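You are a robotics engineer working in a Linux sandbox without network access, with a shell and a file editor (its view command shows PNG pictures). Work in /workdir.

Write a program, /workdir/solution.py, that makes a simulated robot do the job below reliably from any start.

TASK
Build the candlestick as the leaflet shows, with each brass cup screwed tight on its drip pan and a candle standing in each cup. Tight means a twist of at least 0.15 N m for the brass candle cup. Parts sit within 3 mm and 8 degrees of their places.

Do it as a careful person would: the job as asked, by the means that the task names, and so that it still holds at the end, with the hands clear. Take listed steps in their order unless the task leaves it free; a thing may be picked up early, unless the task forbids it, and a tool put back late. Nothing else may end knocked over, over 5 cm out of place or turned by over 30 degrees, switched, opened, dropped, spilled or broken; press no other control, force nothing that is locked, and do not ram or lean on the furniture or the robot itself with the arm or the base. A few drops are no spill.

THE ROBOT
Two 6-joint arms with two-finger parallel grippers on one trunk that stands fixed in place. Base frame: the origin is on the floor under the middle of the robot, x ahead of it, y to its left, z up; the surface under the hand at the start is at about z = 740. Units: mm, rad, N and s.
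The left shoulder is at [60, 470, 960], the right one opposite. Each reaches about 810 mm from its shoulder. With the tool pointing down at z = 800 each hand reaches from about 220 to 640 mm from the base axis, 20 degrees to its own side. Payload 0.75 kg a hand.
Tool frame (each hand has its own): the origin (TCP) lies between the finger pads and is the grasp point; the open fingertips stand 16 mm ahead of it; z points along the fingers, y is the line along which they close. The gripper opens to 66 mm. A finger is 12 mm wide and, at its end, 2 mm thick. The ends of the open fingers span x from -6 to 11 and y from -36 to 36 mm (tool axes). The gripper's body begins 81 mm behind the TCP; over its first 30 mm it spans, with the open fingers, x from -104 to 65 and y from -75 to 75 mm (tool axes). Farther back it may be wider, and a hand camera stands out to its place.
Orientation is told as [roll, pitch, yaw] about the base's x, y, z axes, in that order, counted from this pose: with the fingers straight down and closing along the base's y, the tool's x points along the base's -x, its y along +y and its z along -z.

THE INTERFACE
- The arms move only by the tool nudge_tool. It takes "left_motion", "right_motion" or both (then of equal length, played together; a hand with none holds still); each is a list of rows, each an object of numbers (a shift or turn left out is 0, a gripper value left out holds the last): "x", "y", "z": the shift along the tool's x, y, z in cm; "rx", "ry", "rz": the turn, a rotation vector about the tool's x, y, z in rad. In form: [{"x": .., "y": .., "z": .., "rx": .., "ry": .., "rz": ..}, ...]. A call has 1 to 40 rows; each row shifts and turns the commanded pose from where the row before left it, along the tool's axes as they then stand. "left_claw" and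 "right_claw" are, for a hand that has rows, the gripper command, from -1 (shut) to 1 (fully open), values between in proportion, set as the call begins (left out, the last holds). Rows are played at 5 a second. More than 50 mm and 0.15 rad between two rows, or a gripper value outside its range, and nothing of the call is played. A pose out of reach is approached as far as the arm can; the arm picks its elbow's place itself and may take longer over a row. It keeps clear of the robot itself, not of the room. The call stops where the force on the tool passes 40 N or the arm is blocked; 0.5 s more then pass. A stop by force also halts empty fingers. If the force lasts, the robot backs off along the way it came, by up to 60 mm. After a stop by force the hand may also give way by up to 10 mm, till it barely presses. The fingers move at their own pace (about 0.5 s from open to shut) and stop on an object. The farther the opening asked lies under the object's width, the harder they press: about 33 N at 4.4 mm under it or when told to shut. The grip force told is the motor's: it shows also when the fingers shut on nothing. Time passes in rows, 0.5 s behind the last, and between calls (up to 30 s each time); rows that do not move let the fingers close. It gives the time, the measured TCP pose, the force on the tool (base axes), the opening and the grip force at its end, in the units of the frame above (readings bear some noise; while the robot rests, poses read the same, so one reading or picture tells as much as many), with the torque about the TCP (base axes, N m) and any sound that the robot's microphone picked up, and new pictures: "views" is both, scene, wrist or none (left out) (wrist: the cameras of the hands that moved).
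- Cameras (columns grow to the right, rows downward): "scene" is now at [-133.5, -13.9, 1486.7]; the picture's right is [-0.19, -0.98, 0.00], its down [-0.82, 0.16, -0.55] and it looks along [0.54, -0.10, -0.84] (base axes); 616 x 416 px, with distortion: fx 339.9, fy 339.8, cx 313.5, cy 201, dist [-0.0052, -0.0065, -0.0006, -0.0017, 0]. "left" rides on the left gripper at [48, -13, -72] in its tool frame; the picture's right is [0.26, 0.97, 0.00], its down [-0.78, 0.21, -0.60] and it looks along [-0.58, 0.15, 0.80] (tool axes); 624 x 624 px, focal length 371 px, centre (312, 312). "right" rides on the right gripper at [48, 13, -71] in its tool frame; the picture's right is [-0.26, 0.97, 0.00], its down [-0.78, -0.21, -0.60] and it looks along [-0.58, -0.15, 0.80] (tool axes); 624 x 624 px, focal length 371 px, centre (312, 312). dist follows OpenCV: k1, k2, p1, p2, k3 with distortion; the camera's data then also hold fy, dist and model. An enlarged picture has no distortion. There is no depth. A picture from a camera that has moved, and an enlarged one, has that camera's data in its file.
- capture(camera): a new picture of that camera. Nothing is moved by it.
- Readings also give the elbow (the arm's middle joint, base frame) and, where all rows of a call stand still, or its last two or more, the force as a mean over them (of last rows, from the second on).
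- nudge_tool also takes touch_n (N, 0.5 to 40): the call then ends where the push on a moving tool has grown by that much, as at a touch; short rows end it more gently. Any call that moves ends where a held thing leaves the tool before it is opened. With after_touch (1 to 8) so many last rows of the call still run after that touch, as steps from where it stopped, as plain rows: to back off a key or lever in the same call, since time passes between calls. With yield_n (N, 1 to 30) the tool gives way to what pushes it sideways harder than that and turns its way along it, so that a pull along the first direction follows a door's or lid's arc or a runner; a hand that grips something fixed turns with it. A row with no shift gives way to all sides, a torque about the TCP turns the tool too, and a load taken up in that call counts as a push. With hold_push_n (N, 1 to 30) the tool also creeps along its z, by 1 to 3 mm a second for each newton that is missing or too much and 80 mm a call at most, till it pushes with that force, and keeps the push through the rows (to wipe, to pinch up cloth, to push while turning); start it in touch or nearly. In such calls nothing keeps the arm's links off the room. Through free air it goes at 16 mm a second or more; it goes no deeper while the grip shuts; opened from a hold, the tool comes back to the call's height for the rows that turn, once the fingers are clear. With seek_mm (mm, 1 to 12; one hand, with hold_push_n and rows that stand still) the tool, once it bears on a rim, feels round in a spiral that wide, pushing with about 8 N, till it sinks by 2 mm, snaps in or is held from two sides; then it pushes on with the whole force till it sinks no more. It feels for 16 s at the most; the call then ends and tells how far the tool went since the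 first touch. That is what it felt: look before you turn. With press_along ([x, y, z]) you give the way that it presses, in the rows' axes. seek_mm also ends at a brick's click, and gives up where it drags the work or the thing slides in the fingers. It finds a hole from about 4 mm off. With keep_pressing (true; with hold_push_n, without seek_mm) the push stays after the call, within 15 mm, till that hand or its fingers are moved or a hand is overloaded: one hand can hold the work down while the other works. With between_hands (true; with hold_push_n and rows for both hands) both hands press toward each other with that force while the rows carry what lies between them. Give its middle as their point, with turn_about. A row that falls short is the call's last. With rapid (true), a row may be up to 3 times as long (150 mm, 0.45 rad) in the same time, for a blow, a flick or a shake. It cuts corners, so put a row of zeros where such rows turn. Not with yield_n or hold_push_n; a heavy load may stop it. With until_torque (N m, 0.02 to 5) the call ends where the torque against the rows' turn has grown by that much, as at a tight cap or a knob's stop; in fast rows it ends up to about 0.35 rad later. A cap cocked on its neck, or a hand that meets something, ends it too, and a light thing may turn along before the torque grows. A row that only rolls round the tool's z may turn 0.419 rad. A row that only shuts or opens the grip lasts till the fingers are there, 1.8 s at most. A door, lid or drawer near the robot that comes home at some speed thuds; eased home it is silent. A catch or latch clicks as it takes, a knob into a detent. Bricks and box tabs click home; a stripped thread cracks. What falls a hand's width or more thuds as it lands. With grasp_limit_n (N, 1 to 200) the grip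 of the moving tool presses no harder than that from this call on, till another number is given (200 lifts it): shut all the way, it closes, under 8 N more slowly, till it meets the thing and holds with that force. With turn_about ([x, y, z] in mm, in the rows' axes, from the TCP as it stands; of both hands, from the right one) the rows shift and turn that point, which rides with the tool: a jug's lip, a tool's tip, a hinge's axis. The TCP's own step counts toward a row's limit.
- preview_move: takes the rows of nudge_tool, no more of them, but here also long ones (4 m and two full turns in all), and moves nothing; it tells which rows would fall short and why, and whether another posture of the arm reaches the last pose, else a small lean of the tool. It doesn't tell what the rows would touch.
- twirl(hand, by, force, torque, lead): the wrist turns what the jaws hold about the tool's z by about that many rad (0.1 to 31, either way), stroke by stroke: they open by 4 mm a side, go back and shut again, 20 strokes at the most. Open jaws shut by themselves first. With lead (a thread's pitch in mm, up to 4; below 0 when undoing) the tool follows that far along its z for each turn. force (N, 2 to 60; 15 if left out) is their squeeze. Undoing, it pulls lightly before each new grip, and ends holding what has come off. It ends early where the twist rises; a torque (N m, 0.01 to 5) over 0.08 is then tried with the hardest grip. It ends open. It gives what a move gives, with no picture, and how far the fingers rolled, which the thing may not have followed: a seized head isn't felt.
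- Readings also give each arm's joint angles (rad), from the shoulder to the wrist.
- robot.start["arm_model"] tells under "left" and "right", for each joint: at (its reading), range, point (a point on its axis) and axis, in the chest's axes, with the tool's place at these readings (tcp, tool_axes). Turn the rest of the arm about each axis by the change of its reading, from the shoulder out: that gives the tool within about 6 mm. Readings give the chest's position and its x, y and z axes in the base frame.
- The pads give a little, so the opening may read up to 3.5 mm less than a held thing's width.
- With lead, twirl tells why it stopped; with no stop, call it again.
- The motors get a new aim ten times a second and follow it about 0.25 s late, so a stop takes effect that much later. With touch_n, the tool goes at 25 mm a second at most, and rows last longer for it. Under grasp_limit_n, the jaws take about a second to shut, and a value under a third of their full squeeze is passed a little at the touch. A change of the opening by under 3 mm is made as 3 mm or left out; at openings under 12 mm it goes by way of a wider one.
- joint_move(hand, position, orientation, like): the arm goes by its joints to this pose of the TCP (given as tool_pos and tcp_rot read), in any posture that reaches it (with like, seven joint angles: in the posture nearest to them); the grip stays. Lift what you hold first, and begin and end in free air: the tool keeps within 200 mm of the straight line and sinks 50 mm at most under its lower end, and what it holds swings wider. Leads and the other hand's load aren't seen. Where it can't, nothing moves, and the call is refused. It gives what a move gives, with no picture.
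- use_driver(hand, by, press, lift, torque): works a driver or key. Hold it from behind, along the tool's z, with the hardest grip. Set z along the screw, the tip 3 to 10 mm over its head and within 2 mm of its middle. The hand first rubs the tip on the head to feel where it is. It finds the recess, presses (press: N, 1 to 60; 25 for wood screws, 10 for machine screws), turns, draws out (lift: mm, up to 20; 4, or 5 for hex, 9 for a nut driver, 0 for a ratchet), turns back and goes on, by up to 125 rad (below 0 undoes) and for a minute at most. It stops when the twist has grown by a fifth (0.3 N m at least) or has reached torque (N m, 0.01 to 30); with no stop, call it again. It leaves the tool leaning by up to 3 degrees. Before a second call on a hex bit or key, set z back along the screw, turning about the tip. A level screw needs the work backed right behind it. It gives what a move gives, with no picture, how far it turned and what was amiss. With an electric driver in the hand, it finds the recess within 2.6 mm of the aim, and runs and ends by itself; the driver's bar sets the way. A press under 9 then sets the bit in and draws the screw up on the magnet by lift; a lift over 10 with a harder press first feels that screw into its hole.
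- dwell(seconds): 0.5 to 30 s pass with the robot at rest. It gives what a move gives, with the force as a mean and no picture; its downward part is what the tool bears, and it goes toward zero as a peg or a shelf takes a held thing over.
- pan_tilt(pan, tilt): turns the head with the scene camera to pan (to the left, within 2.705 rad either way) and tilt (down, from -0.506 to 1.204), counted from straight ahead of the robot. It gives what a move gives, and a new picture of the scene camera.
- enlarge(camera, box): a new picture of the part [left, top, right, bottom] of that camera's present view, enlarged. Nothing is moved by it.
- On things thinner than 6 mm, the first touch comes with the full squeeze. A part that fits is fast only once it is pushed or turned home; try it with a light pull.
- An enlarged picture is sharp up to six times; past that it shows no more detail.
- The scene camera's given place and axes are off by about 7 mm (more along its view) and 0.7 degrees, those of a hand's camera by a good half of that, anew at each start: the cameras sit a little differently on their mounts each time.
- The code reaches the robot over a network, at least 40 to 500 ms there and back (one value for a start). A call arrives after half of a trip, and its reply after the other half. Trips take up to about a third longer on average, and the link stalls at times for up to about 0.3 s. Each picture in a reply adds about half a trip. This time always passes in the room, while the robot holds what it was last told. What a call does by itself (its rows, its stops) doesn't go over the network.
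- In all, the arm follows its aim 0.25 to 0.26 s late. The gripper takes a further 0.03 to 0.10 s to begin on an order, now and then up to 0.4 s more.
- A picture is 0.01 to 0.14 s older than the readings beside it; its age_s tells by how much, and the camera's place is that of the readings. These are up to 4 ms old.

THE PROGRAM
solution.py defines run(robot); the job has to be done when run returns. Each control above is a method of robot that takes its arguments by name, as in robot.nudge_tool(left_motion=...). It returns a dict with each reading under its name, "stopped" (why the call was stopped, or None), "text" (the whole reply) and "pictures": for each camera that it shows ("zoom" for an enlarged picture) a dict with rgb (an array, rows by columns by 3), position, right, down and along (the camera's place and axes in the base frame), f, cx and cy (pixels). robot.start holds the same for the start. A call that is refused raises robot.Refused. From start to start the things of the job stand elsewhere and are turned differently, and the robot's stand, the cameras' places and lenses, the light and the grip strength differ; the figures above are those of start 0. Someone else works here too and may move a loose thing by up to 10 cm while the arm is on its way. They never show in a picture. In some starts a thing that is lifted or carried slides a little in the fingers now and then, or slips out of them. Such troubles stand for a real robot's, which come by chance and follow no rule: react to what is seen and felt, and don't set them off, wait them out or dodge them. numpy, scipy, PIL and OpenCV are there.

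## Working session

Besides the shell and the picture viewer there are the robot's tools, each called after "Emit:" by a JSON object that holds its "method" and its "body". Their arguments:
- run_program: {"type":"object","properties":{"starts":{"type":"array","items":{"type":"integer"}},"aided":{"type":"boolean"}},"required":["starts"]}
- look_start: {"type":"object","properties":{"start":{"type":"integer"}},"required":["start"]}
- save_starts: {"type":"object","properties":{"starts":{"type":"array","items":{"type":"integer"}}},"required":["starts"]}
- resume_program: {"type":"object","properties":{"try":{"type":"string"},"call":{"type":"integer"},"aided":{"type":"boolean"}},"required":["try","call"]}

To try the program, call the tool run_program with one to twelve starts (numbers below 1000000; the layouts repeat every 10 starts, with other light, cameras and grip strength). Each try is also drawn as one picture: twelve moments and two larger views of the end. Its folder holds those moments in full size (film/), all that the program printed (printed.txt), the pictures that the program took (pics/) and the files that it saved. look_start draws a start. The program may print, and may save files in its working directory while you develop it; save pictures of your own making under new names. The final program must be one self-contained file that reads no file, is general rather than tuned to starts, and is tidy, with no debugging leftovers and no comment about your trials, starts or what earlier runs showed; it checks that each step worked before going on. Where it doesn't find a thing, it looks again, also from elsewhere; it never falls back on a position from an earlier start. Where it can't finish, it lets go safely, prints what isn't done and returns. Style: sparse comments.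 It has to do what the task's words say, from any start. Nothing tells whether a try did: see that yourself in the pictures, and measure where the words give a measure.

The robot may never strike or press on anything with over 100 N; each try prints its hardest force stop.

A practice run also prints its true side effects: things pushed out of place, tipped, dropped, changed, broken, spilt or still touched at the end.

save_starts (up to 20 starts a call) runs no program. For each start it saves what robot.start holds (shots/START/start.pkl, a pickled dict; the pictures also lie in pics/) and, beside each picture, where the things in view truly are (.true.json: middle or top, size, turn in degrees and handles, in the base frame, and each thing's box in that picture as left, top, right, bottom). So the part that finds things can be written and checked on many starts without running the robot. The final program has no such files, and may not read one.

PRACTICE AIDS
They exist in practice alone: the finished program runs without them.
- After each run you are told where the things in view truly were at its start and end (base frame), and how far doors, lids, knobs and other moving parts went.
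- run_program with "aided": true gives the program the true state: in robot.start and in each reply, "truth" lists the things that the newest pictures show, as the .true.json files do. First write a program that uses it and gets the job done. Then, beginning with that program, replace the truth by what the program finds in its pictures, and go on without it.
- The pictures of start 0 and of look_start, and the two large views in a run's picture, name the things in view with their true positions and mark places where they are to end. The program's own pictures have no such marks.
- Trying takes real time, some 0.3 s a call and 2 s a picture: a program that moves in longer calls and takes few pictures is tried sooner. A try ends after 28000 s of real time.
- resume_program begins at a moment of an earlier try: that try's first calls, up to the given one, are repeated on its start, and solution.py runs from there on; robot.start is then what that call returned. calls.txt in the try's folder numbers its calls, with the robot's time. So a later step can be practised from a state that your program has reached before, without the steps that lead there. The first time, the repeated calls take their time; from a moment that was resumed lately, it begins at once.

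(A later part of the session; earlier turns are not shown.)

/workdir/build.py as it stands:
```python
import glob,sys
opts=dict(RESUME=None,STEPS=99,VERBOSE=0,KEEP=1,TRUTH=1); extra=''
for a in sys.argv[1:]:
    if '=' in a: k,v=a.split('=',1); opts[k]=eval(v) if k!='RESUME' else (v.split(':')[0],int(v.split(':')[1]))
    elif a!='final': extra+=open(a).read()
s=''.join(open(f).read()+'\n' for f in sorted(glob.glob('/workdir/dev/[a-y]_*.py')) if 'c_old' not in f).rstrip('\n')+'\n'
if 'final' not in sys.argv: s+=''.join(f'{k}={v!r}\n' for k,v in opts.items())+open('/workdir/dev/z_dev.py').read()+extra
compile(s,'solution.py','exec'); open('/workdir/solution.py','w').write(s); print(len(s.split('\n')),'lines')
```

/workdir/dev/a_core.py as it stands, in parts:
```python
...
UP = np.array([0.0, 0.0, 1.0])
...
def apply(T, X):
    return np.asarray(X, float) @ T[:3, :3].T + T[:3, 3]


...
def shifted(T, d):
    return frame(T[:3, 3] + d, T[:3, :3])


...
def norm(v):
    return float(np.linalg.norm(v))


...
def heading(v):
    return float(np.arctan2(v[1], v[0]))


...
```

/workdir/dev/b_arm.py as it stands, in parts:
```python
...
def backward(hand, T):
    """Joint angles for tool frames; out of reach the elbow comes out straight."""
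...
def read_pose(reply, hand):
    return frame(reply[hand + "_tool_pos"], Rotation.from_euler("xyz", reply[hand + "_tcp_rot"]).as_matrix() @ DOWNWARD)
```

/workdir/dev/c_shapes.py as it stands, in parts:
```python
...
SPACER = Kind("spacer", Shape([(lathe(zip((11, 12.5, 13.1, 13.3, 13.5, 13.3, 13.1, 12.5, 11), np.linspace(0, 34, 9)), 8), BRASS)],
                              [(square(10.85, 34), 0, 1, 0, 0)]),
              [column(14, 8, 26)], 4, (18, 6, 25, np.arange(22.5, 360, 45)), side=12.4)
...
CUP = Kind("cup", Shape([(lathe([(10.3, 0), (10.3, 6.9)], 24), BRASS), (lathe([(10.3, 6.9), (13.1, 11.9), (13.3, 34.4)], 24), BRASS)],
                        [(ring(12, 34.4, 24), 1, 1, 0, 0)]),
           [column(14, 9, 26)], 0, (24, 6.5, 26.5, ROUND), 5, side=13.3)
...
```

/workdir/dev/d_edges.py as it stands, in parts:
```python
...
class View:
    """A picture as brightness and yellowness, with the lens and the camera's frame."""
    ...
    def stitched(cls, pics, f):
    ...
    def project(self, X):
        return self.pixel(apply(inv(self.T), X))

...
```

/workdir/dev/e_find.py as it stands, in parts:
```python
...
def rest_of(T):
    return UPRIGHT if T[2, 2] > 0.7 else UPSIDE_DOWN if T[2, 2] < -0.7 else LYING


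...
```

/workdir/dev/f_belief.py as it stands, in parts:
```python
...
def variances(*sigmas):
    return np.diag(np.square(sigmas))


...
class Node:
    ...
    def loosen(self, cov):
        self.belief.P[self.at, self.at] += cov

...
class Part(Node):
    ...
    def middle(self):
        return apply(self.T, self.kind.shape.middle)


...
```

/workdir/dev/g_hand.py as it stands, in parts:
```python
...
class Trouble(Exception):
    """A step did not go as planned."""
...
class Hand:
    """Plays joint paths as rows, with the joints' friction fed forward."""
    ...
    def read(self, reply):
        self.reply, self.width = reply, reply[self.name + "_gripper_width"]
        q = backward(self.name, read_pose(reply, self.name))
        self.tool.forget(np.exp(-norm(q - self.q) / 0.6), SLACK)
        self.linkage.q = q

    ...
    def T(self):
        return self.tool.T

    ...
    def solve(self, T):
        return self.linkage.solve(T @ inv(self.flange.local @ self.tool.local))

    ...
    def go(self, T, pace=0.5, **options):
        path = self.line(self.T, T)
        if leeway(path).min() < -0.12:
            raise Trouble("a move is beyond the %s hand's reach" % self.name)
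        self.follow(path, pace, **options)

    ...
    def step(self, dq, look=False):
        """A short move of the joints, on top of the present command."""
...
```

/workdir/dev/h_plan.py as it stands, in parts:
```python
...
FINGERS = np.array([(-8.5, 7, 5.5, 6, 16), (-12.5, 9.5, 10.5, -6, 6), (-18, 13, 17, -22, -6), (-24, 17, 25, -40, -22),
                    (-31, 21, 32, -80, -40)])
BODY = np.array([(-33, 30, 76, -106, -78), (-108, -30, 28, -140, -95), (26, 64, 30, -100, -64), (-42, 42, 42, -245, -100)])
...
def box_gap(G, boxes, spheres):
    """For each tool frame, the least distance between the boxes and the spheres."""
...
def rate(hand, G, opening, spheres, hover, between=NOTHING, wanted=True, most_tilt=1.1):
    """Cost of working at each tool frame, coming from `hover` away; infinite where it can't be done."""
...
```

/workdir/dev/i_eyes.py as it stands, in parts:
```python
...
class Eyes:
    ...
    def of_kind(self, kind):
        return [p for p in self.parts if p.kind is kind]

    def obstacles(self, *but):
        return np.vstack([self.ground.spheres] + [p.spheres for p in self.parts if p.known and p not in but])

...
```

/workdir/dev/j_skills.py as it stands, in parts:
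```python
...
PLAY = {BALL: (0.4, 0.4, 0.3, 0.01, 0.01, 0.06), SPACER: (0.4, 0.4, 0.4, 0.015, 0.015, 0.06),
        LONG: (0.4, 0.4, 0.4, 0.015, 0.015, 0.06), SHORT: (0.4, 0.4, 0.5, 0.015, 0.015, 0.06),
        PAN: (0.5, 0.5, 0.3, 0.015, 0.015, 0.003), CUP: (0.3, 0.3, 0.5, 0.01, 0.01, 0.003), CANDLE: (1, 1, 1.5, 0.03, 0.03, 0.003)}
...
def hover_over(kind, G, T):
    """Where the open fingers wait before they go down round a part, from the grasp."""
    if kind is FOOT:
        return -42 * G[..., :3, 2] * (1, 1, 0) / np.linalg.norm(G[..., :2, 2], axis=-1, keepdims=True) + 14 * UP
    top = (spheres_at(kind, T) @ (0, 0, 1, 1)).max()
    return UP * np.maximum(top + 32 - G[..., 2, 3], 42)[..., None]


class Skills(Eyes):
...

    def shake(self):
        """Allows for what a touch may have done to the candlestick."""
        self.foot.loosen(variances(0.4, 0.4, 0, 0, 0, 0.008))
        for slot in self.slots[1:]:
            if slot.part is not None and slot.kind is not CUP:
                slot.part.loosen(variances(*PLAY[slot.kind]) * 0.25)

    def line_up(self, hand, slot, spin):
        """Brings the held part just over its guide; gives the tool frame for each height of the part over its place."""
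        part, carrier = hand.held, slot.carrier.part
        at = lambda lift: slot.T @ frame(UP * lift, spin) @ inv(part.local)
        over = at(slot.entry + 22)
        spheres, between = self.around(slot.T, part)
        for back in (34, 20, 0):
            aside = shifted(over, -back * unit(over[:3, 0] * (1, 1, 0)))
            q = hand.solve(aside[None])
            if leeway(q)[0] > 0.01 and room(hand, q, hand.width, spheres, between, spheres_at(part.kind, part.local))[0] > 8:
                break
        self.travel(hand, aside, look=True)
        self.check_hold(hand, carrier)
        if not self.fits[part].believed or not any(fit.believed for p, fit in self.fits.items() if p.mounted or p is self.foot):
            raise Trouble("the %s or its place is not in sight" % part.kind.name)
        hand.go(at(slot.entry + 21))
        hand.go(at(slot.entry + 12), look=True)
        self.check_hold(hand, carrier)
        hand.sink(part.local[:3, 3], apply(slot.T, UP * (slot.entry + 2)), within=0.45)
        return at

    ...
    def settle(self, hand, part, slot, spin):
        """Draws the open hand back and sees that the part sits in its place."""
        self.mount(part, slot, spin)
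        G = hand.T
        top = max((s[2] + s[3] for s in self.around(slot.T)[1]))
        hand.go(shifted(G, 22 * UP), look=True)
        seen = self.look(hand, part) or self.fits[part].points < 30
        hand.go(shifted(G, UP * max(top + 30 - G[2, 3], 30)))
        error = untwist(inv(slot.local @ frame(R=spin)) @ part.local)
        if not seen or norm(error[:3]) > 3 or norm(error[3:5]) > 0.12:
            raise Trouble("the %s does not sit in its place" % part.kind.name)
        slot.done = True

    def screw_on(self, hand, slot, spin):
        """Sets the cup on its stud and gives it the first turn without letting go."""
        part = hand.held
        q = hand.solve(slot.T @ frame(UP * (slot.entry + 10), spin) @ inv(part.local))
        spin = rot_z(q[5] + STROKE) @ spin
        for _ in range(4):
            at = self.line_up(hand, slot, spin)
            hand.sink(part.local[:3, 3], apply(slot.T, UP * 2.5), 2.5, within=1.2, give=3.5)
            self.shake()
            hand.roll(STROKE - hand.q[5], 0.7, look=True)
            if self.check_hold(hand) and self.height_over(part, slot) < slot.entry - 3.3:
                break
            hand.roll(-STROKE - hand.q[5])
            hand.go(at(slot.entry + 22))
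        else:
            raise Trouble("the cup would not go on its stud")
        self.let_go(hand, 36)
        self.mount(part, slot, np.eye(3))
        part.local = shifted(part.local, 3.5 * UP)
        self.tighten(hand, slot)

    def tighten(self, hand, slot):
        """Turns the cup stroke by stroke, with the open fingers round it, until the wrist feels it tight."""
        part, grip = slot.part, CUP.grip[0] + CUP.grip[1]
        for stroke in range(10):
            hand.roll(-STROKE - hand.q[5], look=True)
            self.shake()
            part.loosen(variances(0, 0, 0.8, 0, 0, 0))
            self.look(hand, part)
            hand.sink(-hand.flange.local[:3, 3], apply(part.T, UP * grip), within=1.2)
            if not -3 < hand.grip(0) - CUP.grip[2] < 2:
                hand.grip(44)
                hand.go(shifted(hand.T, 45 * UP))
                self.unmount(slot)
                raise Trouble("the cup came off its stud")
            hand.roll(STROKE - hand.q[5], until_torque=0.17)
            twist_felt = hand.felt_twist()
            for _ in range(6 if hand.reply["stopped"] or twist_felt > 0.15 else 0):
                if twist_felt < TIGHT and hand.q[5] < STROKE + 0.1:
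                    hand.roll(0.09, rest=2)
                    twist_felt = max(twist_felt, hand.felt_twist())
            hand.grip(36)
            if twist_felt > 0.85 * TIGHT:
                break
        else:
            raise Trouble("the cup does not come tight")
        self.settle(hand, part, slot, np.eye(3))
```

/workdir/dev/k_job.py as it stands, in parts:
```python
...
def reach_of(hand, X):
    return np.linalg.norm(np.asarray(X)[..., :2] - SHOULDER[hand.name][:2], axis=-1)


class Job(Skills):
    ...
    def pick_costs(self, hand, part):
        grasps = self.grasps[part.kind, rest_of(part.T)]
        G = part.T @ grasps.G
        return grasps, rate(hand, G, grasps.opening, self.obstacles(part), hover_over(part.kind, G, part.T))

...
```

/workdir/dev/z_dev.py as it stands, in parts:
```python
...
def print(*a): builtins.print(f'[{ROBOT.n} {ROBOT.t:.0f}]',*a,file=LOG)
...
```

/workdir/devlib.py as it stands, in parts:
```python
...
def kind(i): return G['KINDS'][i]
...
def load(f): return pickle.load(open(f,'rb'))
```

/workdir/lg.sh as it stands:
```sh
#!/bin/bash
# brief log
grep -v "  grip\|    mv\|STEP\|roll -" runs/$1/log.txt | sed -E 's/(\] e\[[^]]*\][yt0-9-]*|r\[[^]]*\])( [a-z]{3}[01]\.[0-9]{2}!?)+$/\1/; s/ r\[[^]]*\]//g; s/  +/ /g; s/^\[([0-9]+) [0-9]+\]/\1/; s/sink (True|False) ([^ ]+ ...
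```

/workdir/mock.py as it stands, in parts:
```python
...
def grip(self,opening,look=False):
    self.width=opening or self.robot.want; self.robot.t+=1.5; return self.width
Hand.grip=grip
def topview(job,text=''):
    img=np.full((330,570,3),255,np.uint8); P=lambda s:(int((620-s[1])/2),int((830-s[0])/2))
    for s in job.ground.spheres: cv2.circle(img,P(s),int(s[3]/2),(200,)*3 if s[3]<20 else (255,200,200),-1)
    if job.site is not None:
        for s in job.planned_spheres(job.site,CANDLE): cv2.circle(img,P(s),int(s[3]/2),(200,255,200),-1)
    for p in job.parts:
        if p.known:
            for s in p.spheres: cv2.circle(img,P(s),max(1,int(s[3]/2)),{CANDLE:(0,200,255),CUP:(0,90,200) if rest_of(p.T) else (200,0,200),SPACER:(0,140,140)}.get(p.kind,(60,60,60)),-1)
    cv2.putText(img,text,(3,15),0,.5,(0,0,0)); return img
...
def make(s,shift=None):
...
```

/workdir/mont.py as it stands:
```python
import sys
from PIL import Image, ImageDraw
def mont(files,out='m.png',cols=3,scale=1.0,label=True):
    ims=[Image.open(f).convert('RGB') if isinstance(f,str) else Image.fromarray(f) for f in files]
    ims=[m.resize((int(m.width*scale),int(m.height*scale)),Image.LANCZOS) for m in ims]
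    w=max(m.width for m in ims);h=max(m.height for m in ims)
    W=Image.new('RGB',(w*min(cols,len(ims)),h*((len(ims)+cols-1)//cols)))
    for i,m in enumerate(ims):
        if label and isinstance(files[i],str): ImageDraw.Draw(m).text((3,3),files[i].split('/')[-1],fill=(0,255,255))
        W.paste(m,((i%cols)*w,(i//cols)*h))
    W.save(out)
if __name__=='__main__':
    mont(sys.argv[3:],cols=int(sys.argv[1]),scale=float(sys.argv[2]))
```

```bash
cd /workdir; python3 - <<'E'
import re
p='dev/j_skills.py'; s=open(p).read()
old=s[s.index('    def shake(self):'):s.index('    def line_up(')]
new='''    def shake(self, how=1.0):
        """Allows for what a touch may have done to the candlestick."""
        self.foot.loosen(variances(0.4, 0.4, 0, 0, 0, 0.008) * how ** 2)
        for slot in self.slots[1:]:
            if slot.part is not None and slot.kind is not CUP:
                sigmas = np.array(PLAY[slot.kind]) / 2
                sigmas[5] *= how if slot.kind.symmetry == 2 else 1
                slot.part.loosen(variances(*sigmas))

'''
s=s.replace(old,new)
s=s.replace("if not seen or norm(error[:3]) > 3 or norm(error[3:5]) > 0.12:","if not seen or abs(error[2]) > 3 or norm(error[:2]) > 6 or norm(error[3:5]) > 0.12:")
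s=s.replace("apply(slot.T, UP * 2.5), 2.5, within=1.2, give=3.5)","apply(slot.T, UP * 3.5), 2.5, within=1.2, give=3)")
s=s.replace('''        part, grip = slot.part, CUP.grip[0] + CUP.grip[1]
''','''        part, axis = slot.part, -hand.flange.local[:3, 3]
''')
s=s.replace('''            hand.sink(-hand.flange.local[:3, 3], apply(part.T, UP * grip), within=1.2)
''','''            target = apply(part.T, UP * (CUP.grip[0] + CUP.grip[1]))
            if (target - apply(hand.T, axis))[2] > 4:
                hand.go(shifted(hand.T, target + 4 * UP - apply(hand.T, axis)))
            hand.sink(axis, target, within=1.2)
''')
s=s.replace('''            raise Trouble("the cup does not come tight")
''','''            raise Trouble("the cup does not come tight")
        self.shake(2.5)
''')
open(p,'w').write(s)
p='mock.py'; s=open(p).read()
s=s.replace("def topview(","""def step(self,dq,look=False): self.linkage.q=self.q+dq; self.robot.t+=1.3
Hand.step=step
def sink(self,point,target,*a,**k): self.linkage.q=self.solve(shifted(self.T,target-apply(self.T,point))); self.robot.t+=4; return True
Hand.sink=sink
def topview(""",1)
open(p,'w').write(s)
E
python3 build.py STEPS=30 RESUME=015_start0:453; ls /tmp/det*.pkl; cat load.py; (timeout 1500 python3 mock.py 1 3 4 5 6 > mock_a.txt 2>&1; cp m.png mock_a.png; timeout 1500 python3 mock.py 7 8 9 0 2 > mock_b.txt 2>&1; cp m.png mock_b.png) > /dev/null 2>&1 &
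```

```text
1979 lines
/tmp/det0.pkl
/tmp/det1.pkl
/tmp/det2.pkl
/tmp/det3.pkl
/tmp/det4.pkl
/tmp/det5.pkl
/tmp/det6.pkl
/tmp/det7.pkl
/tmp/det8.pkl
/tmp/det9.pkl
import glob
for f in sorted(glob.glob('/workdir/dev/[a-z]_*.py')):
    if 'c_old' not in f and 'z_' not in f: exec(compile(open(f).read(),f,'exec'))
exec(open('/workdir/dev/dbg.py').read())
```

Emit:
{"method": "resume_program", "body": {"try": "015_start0", "call": 453, "aided": true}}

```text
start 0: the program ran to its end; ended at 1056 s after 55 calls; force stops 0; side effects: none; picture: runs/020_start0/film.png
truly, at the start (base frame, mm): candlestick foot middle [556.0, -28.0, 819.0], turned -9.0 degrees; iron ball middle [675.0, -402.0, 760.0], turned 21.0 degrees; long candle arm middle [310.0, -45.0, 769.0], turned -90.0 degrees; brass spacer middle [622.0, -162.0, 757.0], turned -176.0 degrees; short candle arm middle [377.0, 124.0, 767.0], turned 175.0 degrees; drip pan middle [345.0, 299.0, 745.0], turned 69.0 degrees; beeswax candle middle [377.0, -75.0, 779.0], turned -37.0 degrees; drip pan middle [626.0, 253.0, 745.0], turned -19.0 degrees; beeswax candle middle [344.0, -313.0, 779.0], turned 104.0 degrees; drip pan middle [529.0, 264.0, 745.0], turned 25.0 degrees; beeswax candle middle [526.0, -342.0, 779.0], turned -162.0 degrees; drip pan middle [387.0, 200.0, 745.0], turned 64.0 degrees; beeswax candle middle [481.0, -221.0, 779.0], turned -45.0 degrees; drip pan middle [534.0, 181.0, 745.0], turned -3.0 degrees; beeswax candle middle [517.0, -134.0, 779.0], turned -18.0 degrees; brass candle cup middle [404.0, 29.0, 753.0], turned -19.0 degrees
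truly, at the end (base frame, mm): candlestick foot middle [333.0, -56.0, 819.0], turned 3.0 degrees; iron ball middle [332.0, -56.0, 782.0], turned 4.0 degrees; long candle arm middle [332.0, -56.0, 800.0], turned 92.0 degrees; brass spacer middle [332.0, -56.0, 835.0], turned -88.0 degrees; short candle arm middle [332.0, -55.0, 857.0], turned -178.0 degrees; drip pan middle [332.0, -56.0, 890.0], turned -4.0 degrees; beeswax candle middle [407.0, -269.0, 779.0], turned -128.0 degrees; drip pan middle [335.0, -174.0, 822.0], turned -32.0 degrees; beeswax candle middle [344.0, -313.0, 779.0], turned 104.0 degrees; drip pan middle [250.0, -58.0, 870.0], turned 74.0 degrees; beeswax candle middle [526.0, -342.0, 779.0], turned -162.0 degrees; drip pan middle [330.0, 62.0, 821.0], turned 6.0 degrees; beeswax candle middle [481.0, -221.0, 779.0], turned -45.0 degrees; drip pan middle [415.0, -52.0, 869.0], turned 45.0 degrees; beeswax candle middle [517.0, -134.0, 779.0], turned -18.0 degrees; brass candle cup middle [329.0, 62.0, 835.0], turned 111.0 degrees
calls 508 cpu 2
```

```bash
cd /workdir; ./lg.sh 020_start0 220 | tail -42; cat mock_a.txt
```

```text
476 roll 5.41 -> 2.7 M 0.03 
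476 look l cup0.94/98 d[-0.1 0. 0.3] e[8.2 1.1 1.2]
476 height 2.7 lateral [-0.3 0.4]
478 look l cup0.98/131 d[-0.3 -0.4 -0.5] e[7.7 0.5 1.5]
478 sink True 0.2,1.1,-3.3 Fz 1.9
480 roll 5.39 -> 2.68 M 0.03 
482 look l cup0.99/135 d[ 0.2 -0.3 -0.7] e[7.9 0.3 1.8]
486 sink False 0.7,-0.9,8.0 .. 0.2,-1.6,8.3 1.1,-0.6,6.8 Fz 1.3
488 roll 5.37 -> 2.69 M 0.07 
490 look l cup0.95/136 d[ 2.1 0.1 -0.2] e[8. 0.4 1.5]
494 sink True -0.9,0.0,4.9 .. -0.3,-1.2,-1.3 0.3,0.3,-1.6 Fz 0.7
496 roll 5.4 -> 2.69 M 0.03 
498 look l cup0.98/130 d[ 0.7 0.2 -0.6] e[7.6 0.6 1.9]
499 sink True 0.1,2.3,-2.4 -0.4,-0.3,-2.5 Fz 1.4
501 roll 5.4 -> 1.35 M -0.43 stopped in r
502 roll 0.09 -> 1.39 M 0.26 
503 roll 0.09 -> 1.47 M 0.35 
505 look l cup0.86/124 d[ 1.4 1.4 -0.2] e[8. 1.8 1.2]
506 seated (array([-0.2, -0.1, -0. ]), array([ 0.1, 0.1, -0. ]))
506 PICK right cup rest 0 [ 452.6 -410.5 757.3] tilt 0 q [ 0.2 -0.9 1.7 -0. 0.8 0.2]
508 look r cup0.00!/0 d[0.2 0. 0.2]
508 Traceback (most recent call last):
 File "solution.py", line 1971, in run
 main(job)
 ~~~~^^^^^
 File "solution.py", line 1977, in main
 if not job.step(): break
 ~~~~~~~~^^
 File "solution.py", line 1906, in g
 r=f(self,*a,**k)
 File "solution.py", line 1861, in step
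 self.build([slot for slot in open_slots if slot.kind is open_slots[0].kind])
 ~~~~~~~~~~^^^^^^^^^^^^^^^^^^^^^^^^^^^^^^^^^^^^^^^^^^^^^^^^^^^^^^^^^^^^^^^^^^
 File "solution.py", line 1846, in build
 if self.pick(hand, part, grasps.G[i] @ on_axis, grasps):
 ~~~~~~~~~^^^^^^^^^^^^^^^^^^^^^^^^^^^^^^^^^^^^^^^^^^^
 File "solution.py", line 1906, in g
 r=f(self,*a,**k)
 File "solution.py", line 1384, in pick
 raise Trouble("the %s is not where it was" % part.kind.name)
<run_path>.Trouble: the cup is not where it was

Traceback (most recent call last):
  File "/workdir/mock.py", line 55, in <module>
    if not job.step(): break
           ~~~~~~~~^^
  File "/workdir/dev/k_job.py", line 286, in step
    self.build([slot for slot in open_slots if slot.kind is open_slots[0].kind])
    ~~~~~~~~~~^^^^^^^^^^^^^^^^^^^^^^^^^^^^^^^^^^^^^^^^^^^^^^^^^^^^^^^^^^^^^^^^^^
  File "/workdir/dev/k_job.py", line 273, in build
    (self.screw_on if kind is CUP else self.fit_on)(hand, slot, spin)
    ~~~~~~~~~~~~~~~~~~~~~~~~~~~~~~~~~~~~~~~~~~~~~~~^^^^^^^^^^^^^^^^^^
  File "/workdir/dev/j_skills.py", line 179, in fit_on
    at = self.line_up(hand, slot, spin)
  File "/workdir/dev/j_skills.py", line 164, in line_up
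    if not self.fits[part].believed or not any(fit.believed for p, fit in self.fits.items() if p.mounted or p is self.foot):
           ^^^^^^^^^
AttributeError: 'Mock' object has no attribute 'fits'
```

```bash
cd /workdir; grep -n "sink" runs/020_start0/log.txt | cut -c1-250; python3 mont.py 2 1 runs/020_start0/o508.jpg runs/020_start0/o505.jpg; ls runs/020_start0 runs/020_start0/film | head -60
```

```text
4:[459 952]   sink True 0.9,0.3,9.9 -0.8,0.1,5.9 -1.5,0.8,2.6 0.1,-0.4,-0.3 Fz 2.2
9:[471 973]   sink True -0.7,0.7,10.0 -1.5,1.4,4.0 1.4,-0.8,1.6 -0.6,0.0,-0.6 -0.8,0.0,-1.1 -0.7,-0.2,-1.3 0.6,0.8,-1.9 -0.3,-0.6,-2.1 Fz 1.4
10:[475 978]   sink False -0.3,-0.6,6.2 -0.1,-0.3,5.0 0.3,-1.1,3.9 0.6,-0.8,2.6 0.8,-0.4,0.9 Fz 2.5
17:[478 988]   sink True 0.2,1.1,-3.3 Fz 1.9
23:[486 1005]   sink False 0.7,-0.9,8.0 0.1,-1.7,8.4 0.2,-1.6,8.3 1.1,-0.6,6.8 Fz 1.3
29:[494 1022]   sink True -0.9,0.0,4.9 -0.9,0.0,4.6 1.1,0.3,1.8 -0.3,-1.2,-1.3 0.3,0.3,-1.6 Fz 0.7
35:[499 1034]   sink True 0.1,2.3,-2.4 -0.4,-0.3,-2.5 Fz 1.4
runs/020_start0:
c453.pkl
c506.pkl
calls.txt
film
film.png
k455.pkl
k462.pkl
k464.pkl
k476.pkl
k478.pkl
k482.pkl
k490.pkl
k498.pkl
k505.pkl
k508.pkl
log.txt
moves.txt
o455.jpg
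o462.jpg
o464.jpg
o476.jpg
o478.jpg
o482.jpg
o490.jpg
o498.jpg
o505.jpg
o508.jpg
pics
printed.txt
solution.py
steps.txt

runs/020_start0/film:
00_934s.png
01_934s.png
02_985s.png
03_985s.png
04_985s.png
05_985s.png
06_1039s.png
07_1039s.png
08_1039s.png
09_1039s.png
10_1056s.png
11_1056s.png
```

View /workdir/m.png

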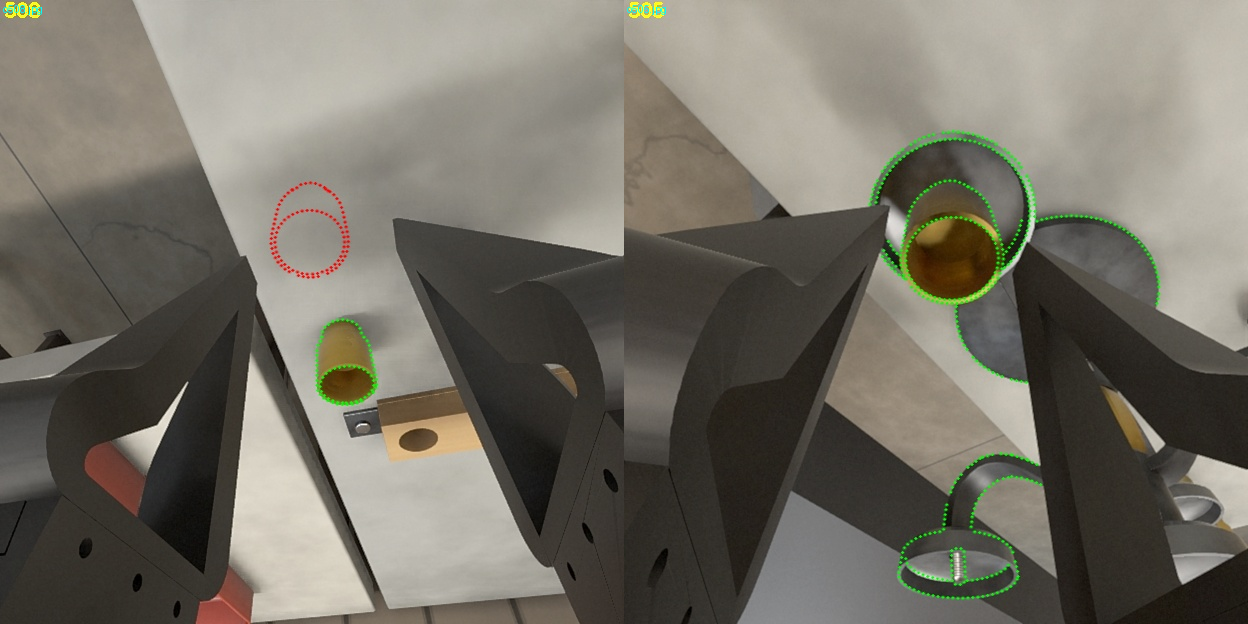

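```bash
cd /workdir; python3 - <<'E'
from PIL import Image
for f in ['00_934s','11_1056s']:
    im=Image.open(f'runs/020_start0/film/{f}.png'); print(im.size)
E
python3 mont.py 2 1 runs/020_start0/film/00_934s.png runs/020_start0/film/11_1056s.png; grep -h "DOWN\|PICK.*cup" runs/011_start0/log.txt runs/012_start0/log.txt | cut -c1-150
```

```text
(640, 400)
(640, 400)
[22 70] DOWN [ 289.  -268.   769.6] rest 0
[34 95] DOWN [ 415. -268.  740.] rest 0
[39 108] PICK right cup rest 1 [ 390.9 -199.4  753.3] tilt 0 q [ 0.7 -0.8  1.6 -0.   0.8  1.8]
[48 125] DOWN [ 366.8 -190.2  753.3] rest 1
[53 138] PICK right cup rest 1 [ 381.5 -174.6  753.3] tilt 40 q [ 0.8 -0.2  0.6 -0.   1.9 -0. ]
[63 154] DOWN [ 361. -412.  740.] rest 0
[68 169] PICK right cup rest 1 [411.5  29.6 753.3] tilt 46 q [ 0.9 -0.5  1.4  1.6  0.3 -1.8]
[77 187] DOWN [451.  56. 740.] rest 0
[82 202] PICK right cup rest 1 [ 446.3 -416.8  753.5] tilt 0 q [ 0.1 -0.9  1.8 -0.   0.7  1.3]
[90 222] DOWN [ 451.  -394.8  753.3] rest 1
[95 236] PICK right cup rest 1 [ 452.2 -410.4  753.3] tilt 46 q [-0.2 -0.7  1.7  0.9  1.1 -2.5]
[102 250] DOWN [ 451. -412.  740.] rest 0
[107 264] PICK right cup rest 1 [ 454.5 -102.6  753.4] tilt 46 q [ 1.  -0.6  1.6 -1.5  0.6  2.2]
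[117 284] DOWN [ 451. -142.  740.] rest 0
[122 298] PICK right cup rest 1 [ 467.5 -313.9  753.5] tilt 46 q [ 0.  -0.7  1.8  1.2  0.9  0.7]
[132 320] DOWN [ 523. -412.  740.] rest 0
```

View /workdir/m.png

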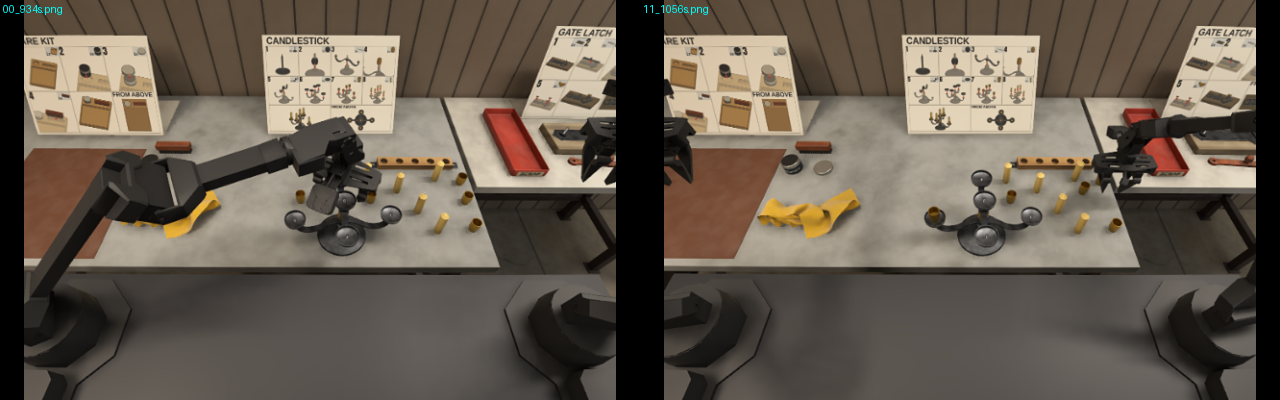

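```bash
cd /workdir; python3 mont.py 1 0.9 mock_a.png
```

```text
(no output)
```

View /workdir/m.png

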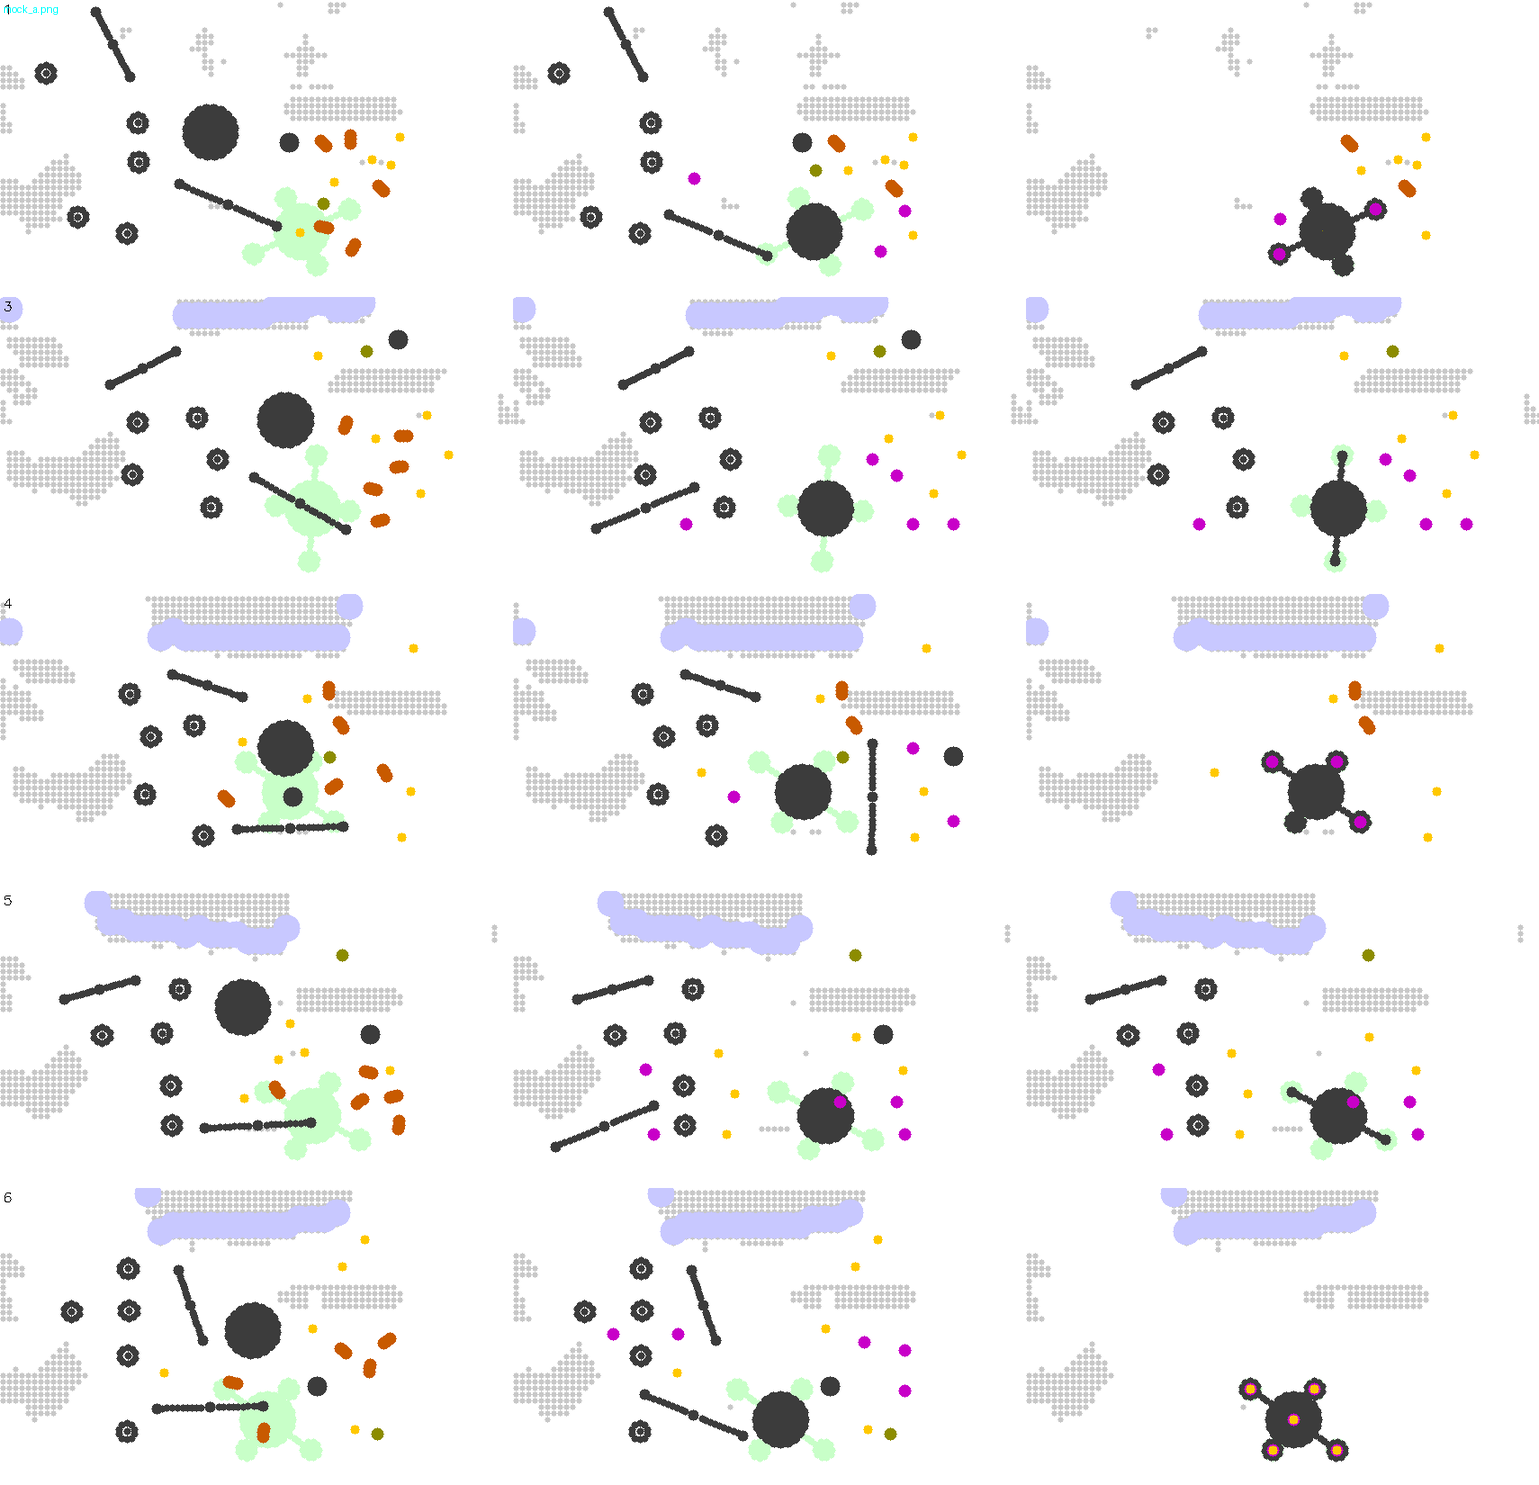

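```bash
cd /workdir; cat > why.py <<'E'
exec(open('/workdir/mock.py').read().split("if __name__")[0])
def why(job,part):
    print(part.kind.name,part.middle.round(),'rest',rest_of(part.T),'yaw',round(np.degrees(heading(part.T[:3,2] if rest_of(part.T) else part.T[:3,0]))))
    gr=job.grasps[part.kind,rest_of(part.T)]; G=part.T@gr.G; hv=hover_over(part.kind,G,part.T)
    for h in job.hands:
        out=[]
        for nm,S in(('free',np.array([[0,0,0,1.]])),('ground',job.ground.spheres),('all',job.obstacles(part))):
            c=rate(h,G,gr.opening,S,hv); out.append(f"{nm} {np.isfinite(c).sum()} {sorted(set(gr.table[np.isfinite(c),1].astype(int).tolist()))}")
        print('  ',h.name,round(float(reach_of(h,part.middle))),' | '.join(out))
if __name__=='__main__':
  for a in sys.argv[1:]:
    job=make(int(a)); print('== layout',a)
    for p in job.parts[1:]:
        ok=[np.isfinite(job.pick_costs(h,p)[1]).sum() for h in job.hands]
        if sum(ok)<3: why(job,p)
E
python3 why.py 0 1 2 3 4 5 6 7 8 9 2>&1 | cut -c1-200
```

```text
== layout 0
spacer [ 619. -166.  757.] rest 0 yaw 5
   left 847 free 0 [] | ground 0 [] | all 0 []
   right 637 free 23 [-56, -50, -44, -36, -28, -20, 20, 28, 36, 44] | ground 2 [-28, -20] | all 2 [-28, -20]
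== layout 1
cup [ 411. -228.  753.] rest 1 yaw 49
   left 781 free 0 [] | ground 0 [] | all 0 []
   right 427 free 8 [-105, -90, -75, -62, -56, -50, 90, 105] | ground 8 [-105, -90, -75, -62, -56, -50, 90, 105] | all 0 []
cup [ 325. -100.  753.] rest 1 yaw 80
   left 629 free 10 [-75, -62, -56, -50, -44, 44, 50, 56, 62, 75] | ground 10 [-75, -62, -56, -50, -44, 44, 50, 56, 62, 75] | all 0 []
   right 455 free 13 [-120, -105, -90, -75, -62, -56, 50, 56, 62, 75, 90, 105, 120] | ground 13 [-120, -105, -90, -75, -62, -56, 50, 56, 62, 75, 90, 105, 120] | all 0 []
cup [512. -98. 753.] rest 1 yaw -141
   left 726 free 0 [] | ground 0 [] | all 0 []
   right 585 free 3 [62, 75, 90] | ground 3 [62, 75, 90] | all 1 [90]
cup [ 520. -160.  753.] rest 1 yaw -2
   left 780 free 0 [] | ground 0 [] | all 0 []
   right 555 free 6 [-120, -105, -90, 90, 105, 120] | ground 6 [-120, -105, -90, 90, 105, 120] | all 2 [-90, 90]
== layout 2
cup [ 520. -146.  753.] rest 1 yaw 144
   left 769 free 0 [] | ground 0 [] | all 0 []
   right 562 free 14 [-105, -90, -75, -62, -56, -50, -44, 44, 50, 56, 62, 75, 90, 105] | ground 12 [-90, -75, -62, -56, -50, -44, 44, 50, 56, 62, 75, 90] | all 2 [-90, 90]
candle [600.  24. 779.] rest 0 yaw 0
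   left 701 free 31 [-56, -50, -44, -36, 36, 44, 50, 56] | ground 31 [-56, -50, -44, -36, 36, 44, 50, 56] | all 0 []
   right 732 free 9 [-56, -50, 50, 56] | ground 8 [-56, -50, 50, 56] | all 0 []
== layout 3
ball [ 736. -265.  760.] rest 0 yaw 18
   left 998 free 0 [] | ground 0 [] | all 0 []
   right 706 free 22 [-56, -50, -44, -36, 36, 44, 50] | ground 4 [36, 44] | all 2 [36, 44]
spacer [ 709. -195.  757.] rest 0 yaw 47
   left 929 free 0 [] | ground 0 [] | all 0 []
   right 705 free 2 [-44, -36] | ground 0 [] | all 0 []
cup [ 521. -277.  753.] rest 1 yaw 89
   left 878 free 0 [] | ground 0 [] | all 0 []
   right 500 free 14 [-120, -105, -90, -75, -62, -56, -50, 50, 56, 62, 75, 90, 105, 120] | ground 14 [-120, -105, -90, -75, -62, -56, -50, 50, 56, 62, 75, 90, 105, 120] | all 2 [-105, -90]
cup [ 452. -267.  753.] rest 1 yaw 94
   left 835 free 0 [] | ground 0 [] | all 0 []
   right 441 free 16 [-120, -105, -90, -75, -62, -56, -50, -44, 44, 50, 56, 62, 75, 90, 105, 120] | ground 16 [-120, -105, -90, -75, -62, -56, -50, -44, 44, 50, 56, 62, 75, 90, 105, 120] | all 2 [-90,
candle [698. -87. 779.] rest 0 yaw 0
   left 847 free 0 [] | ground 0 [] | all 0 []
   right 744 free 0 [] | ground 0 [] | all 0 []
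== layout 4
cup [ 539. -138.  753.] rest 1 yaw -146
   left 774 free 0 [] | ground 0 [] | all 0 []
   right 582 free 3 [62, 75, 90] | ground 0 [] | all 0 []
cup [ 615. -111.  753.] rest 1 yaw 0
   left 804 free 0 [] | ground 0 [] | all 0 []
   right 661 free 2 [-120, 120] | ground 0 [] | all 0 []
== layout 5
spacer [ 688. -142.  757.] rest 0 yaw 12
   left 877 free 0 [] | ground 0 [] | all 0 []
   right 708 free 2 [-44, 44] | ground 0 [] | all 0 []
== layout 6
== layout 7
cup [369. -61. 753.] rest 1 yaw 31
   left 614 free 0 [] | ground 0 [] | all 0 []
   right 512 free 8 [-120, -105, -90, -75, 75, 90, 105, 120] | ground 8 [-120, -105, -90, -75, 75, 90, 105, 120] | all 2 [-105, -90]
cup [451.  41. 753.] rest 1 yaw 89
   left 580 free 12 [-90, -75, -62, -56, -50, -44, 44, 50, 56, 62, 75, 90] | ground 12 [-90, -75, -62, -56, -50, -44, 44, 50, 56, 62, 75, 90] | all 0 []
   right 643 free 2 [-120, 120] | ground 2 [-120, 120] | all 0 []
cup [ 529. -215.  753.] rest 1 yaw -77
   left 830 free 0 [] | ground 0 [] | all 0 []
   right 534 free 16 [-120, -105, -90, -75, -62, -56, -50, -44, 44, 50, 56, 62, 75, 90, 105, 120] | ground 4 [-120, -105, 105, 120] | all 0 []
cup [471. -23. 753.] rest 1 yaw -89
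   left 642 free 2 [-120, 120] | ground 2 [-120, 120] | all 0 []
   right 608 free 10 [-75, -62, -56, -50, -44, 44, 50, 56, 62, 75] | ground 10 [-75, -62, -56, -50, -44, 44, 50, 56, 62, 75] | all 0 []
candle [631.  65. 779.] rest 0 yaw 0
   left 701 free 31 [-56, -50, -44, -36, 36, 44, 50, 56] | ground 31 [-56, -50, -44, -36, 36, 44, 50, 56] | all 2 [-36]
   right 783 free 0 [] | ground 0 [] | all 0 []
== layout 8
cup [ 325. -283.  753.] rest 1 yaw -102
   left 798 free 0 [] | ground 0 [] | all 0 []
   right 325 free 15 [-120, -105, -90, -75, -62, -56, -50, -44, 50, 56, 62, 75, 90, 105, 120] | ground 15 [-120, -105, -90, -75, -62, -56, -50, -44, 50, 56, 62, 75, 90, 105, 120] | all 2 [-105, -90]
cup [ 617. -145.  753.] rest 1 yaw 105
   left 830 free 0 [] | ground 0 [] | all 0 []
   right 645 free 0 [] | ground 0 [] | all 0 []
cup [ 623. -245.  753.] rest 1 yaw -35
   left 910 free 0 [] | ground 0 [] | all 0 []
   right 607 free 4 [-120, -105, 105, 120] | ground 0 [] | all 0 []
== layout 9
cup [ 455. -334.  753.] rest 1 yaw -121
   left 896 free 0 [] | ground 0 [] | all 0 []
   right 418 free 16 [-120, -105, -90, -75, -62, -56, -50, -44, 44, 50, 56, 62, 75, 90, 105, 120] | ground 16 [-120, -105, -90, -75, -62, -56, -50, -44, 44, 50, 56, 62, 75, 90, 105, 120] | all 0 []
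```

```bash
cd /workdir; cat > why2.py <<'E'
exec(open('/workdir/why.py').read().split("if __name__")[0])
np.set_printoptions(suppress=True,precision=0,linewidth=200)
r=pickle.load(open('shots/0/start.pkl','rb'))
for j in r['arm_model']['right']['joints'] if 'joints' in r['arm_model']['right'] else []: print(j['at'],j['range'])
print(r['right_joint angles'], (1000*backward('right',read_pose(r,'right'))))
for s,kind,xy in((3,SPACER,(709,-195)),(5,SPACER,(688,-142)),(4,CUP,(539,-138)),(4,CUP,(615,-111)),(8,CUP,(623,-245))):
    job=make(s); p=min(job.of_kind(kind),key=lambda p:norm(p.middle[:2]-xy)); h=job.hands[1]
    gr=job.grasps[kind,rest_of(p.T)]; G=p.T@gr.G; c=rate(h,G,gr.opening,np.array([[0,0,0,1.]]),hover_over(kind,G,p.T))
    print(s,kind.name,p.middle)
    for i in np.flatnonzero(np.isfinite(c)):
        boxes=np.vstack([FINGERS+(0,0,gr.opening/2,0,0),BODY]); S=job.ground.spheres; S=S[np.linalg.norm(S[:,:3]-p.middle,axis=1)<230]
        g=np.array([[box_gap(G[i:i+1],b[None],sp[None])[0] for sp in S] for b in boxes]); b,k=np.unravel_index(g.argmin(),g.shape)
        print('   ',gr.table[i],'gap',round(g.min(),1),'box',b,'sphere',S[k])
ims=[]
for s in(3,4,5,8):
    d=pickle.load(open(f'/workdir/runs/006_start{s}/survey.pkl','rb')); v=View.stitched(d['tiles'][1:],1100)
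    uv=v.project([(780,0,740),(480,-400,740)]).astype(int); im=v.rgb[uv[0,1]:uv[0,1]+260,uv[0,0]:uv[0,0]+470]; ims.append(cv2.resize(im,(705,390)))
cv2.imwrite('m.png',np.vstack([np.hstack(ims[:2]),np.hstack(ims[2:])])[...,::-1])
E
python3 why2.py
```

```text
Traceback (most recent call last):
  File "/workdir/why2.py", line 1, in <module>
    exec(open('/workdir/why.py').read().split("if __name__")[0])
    ~~~~^^^^^^^^^^^^^^^^^^^^^^^^^^^^^^^^^^^^^^^^^^^^^^^^^^^^^^^^
  File "<string>", line 1
    exec(open('/workdir/mock.py').read().split("
                                               ^
SyntaxError: unterminated string literal (detected at line 1)
```

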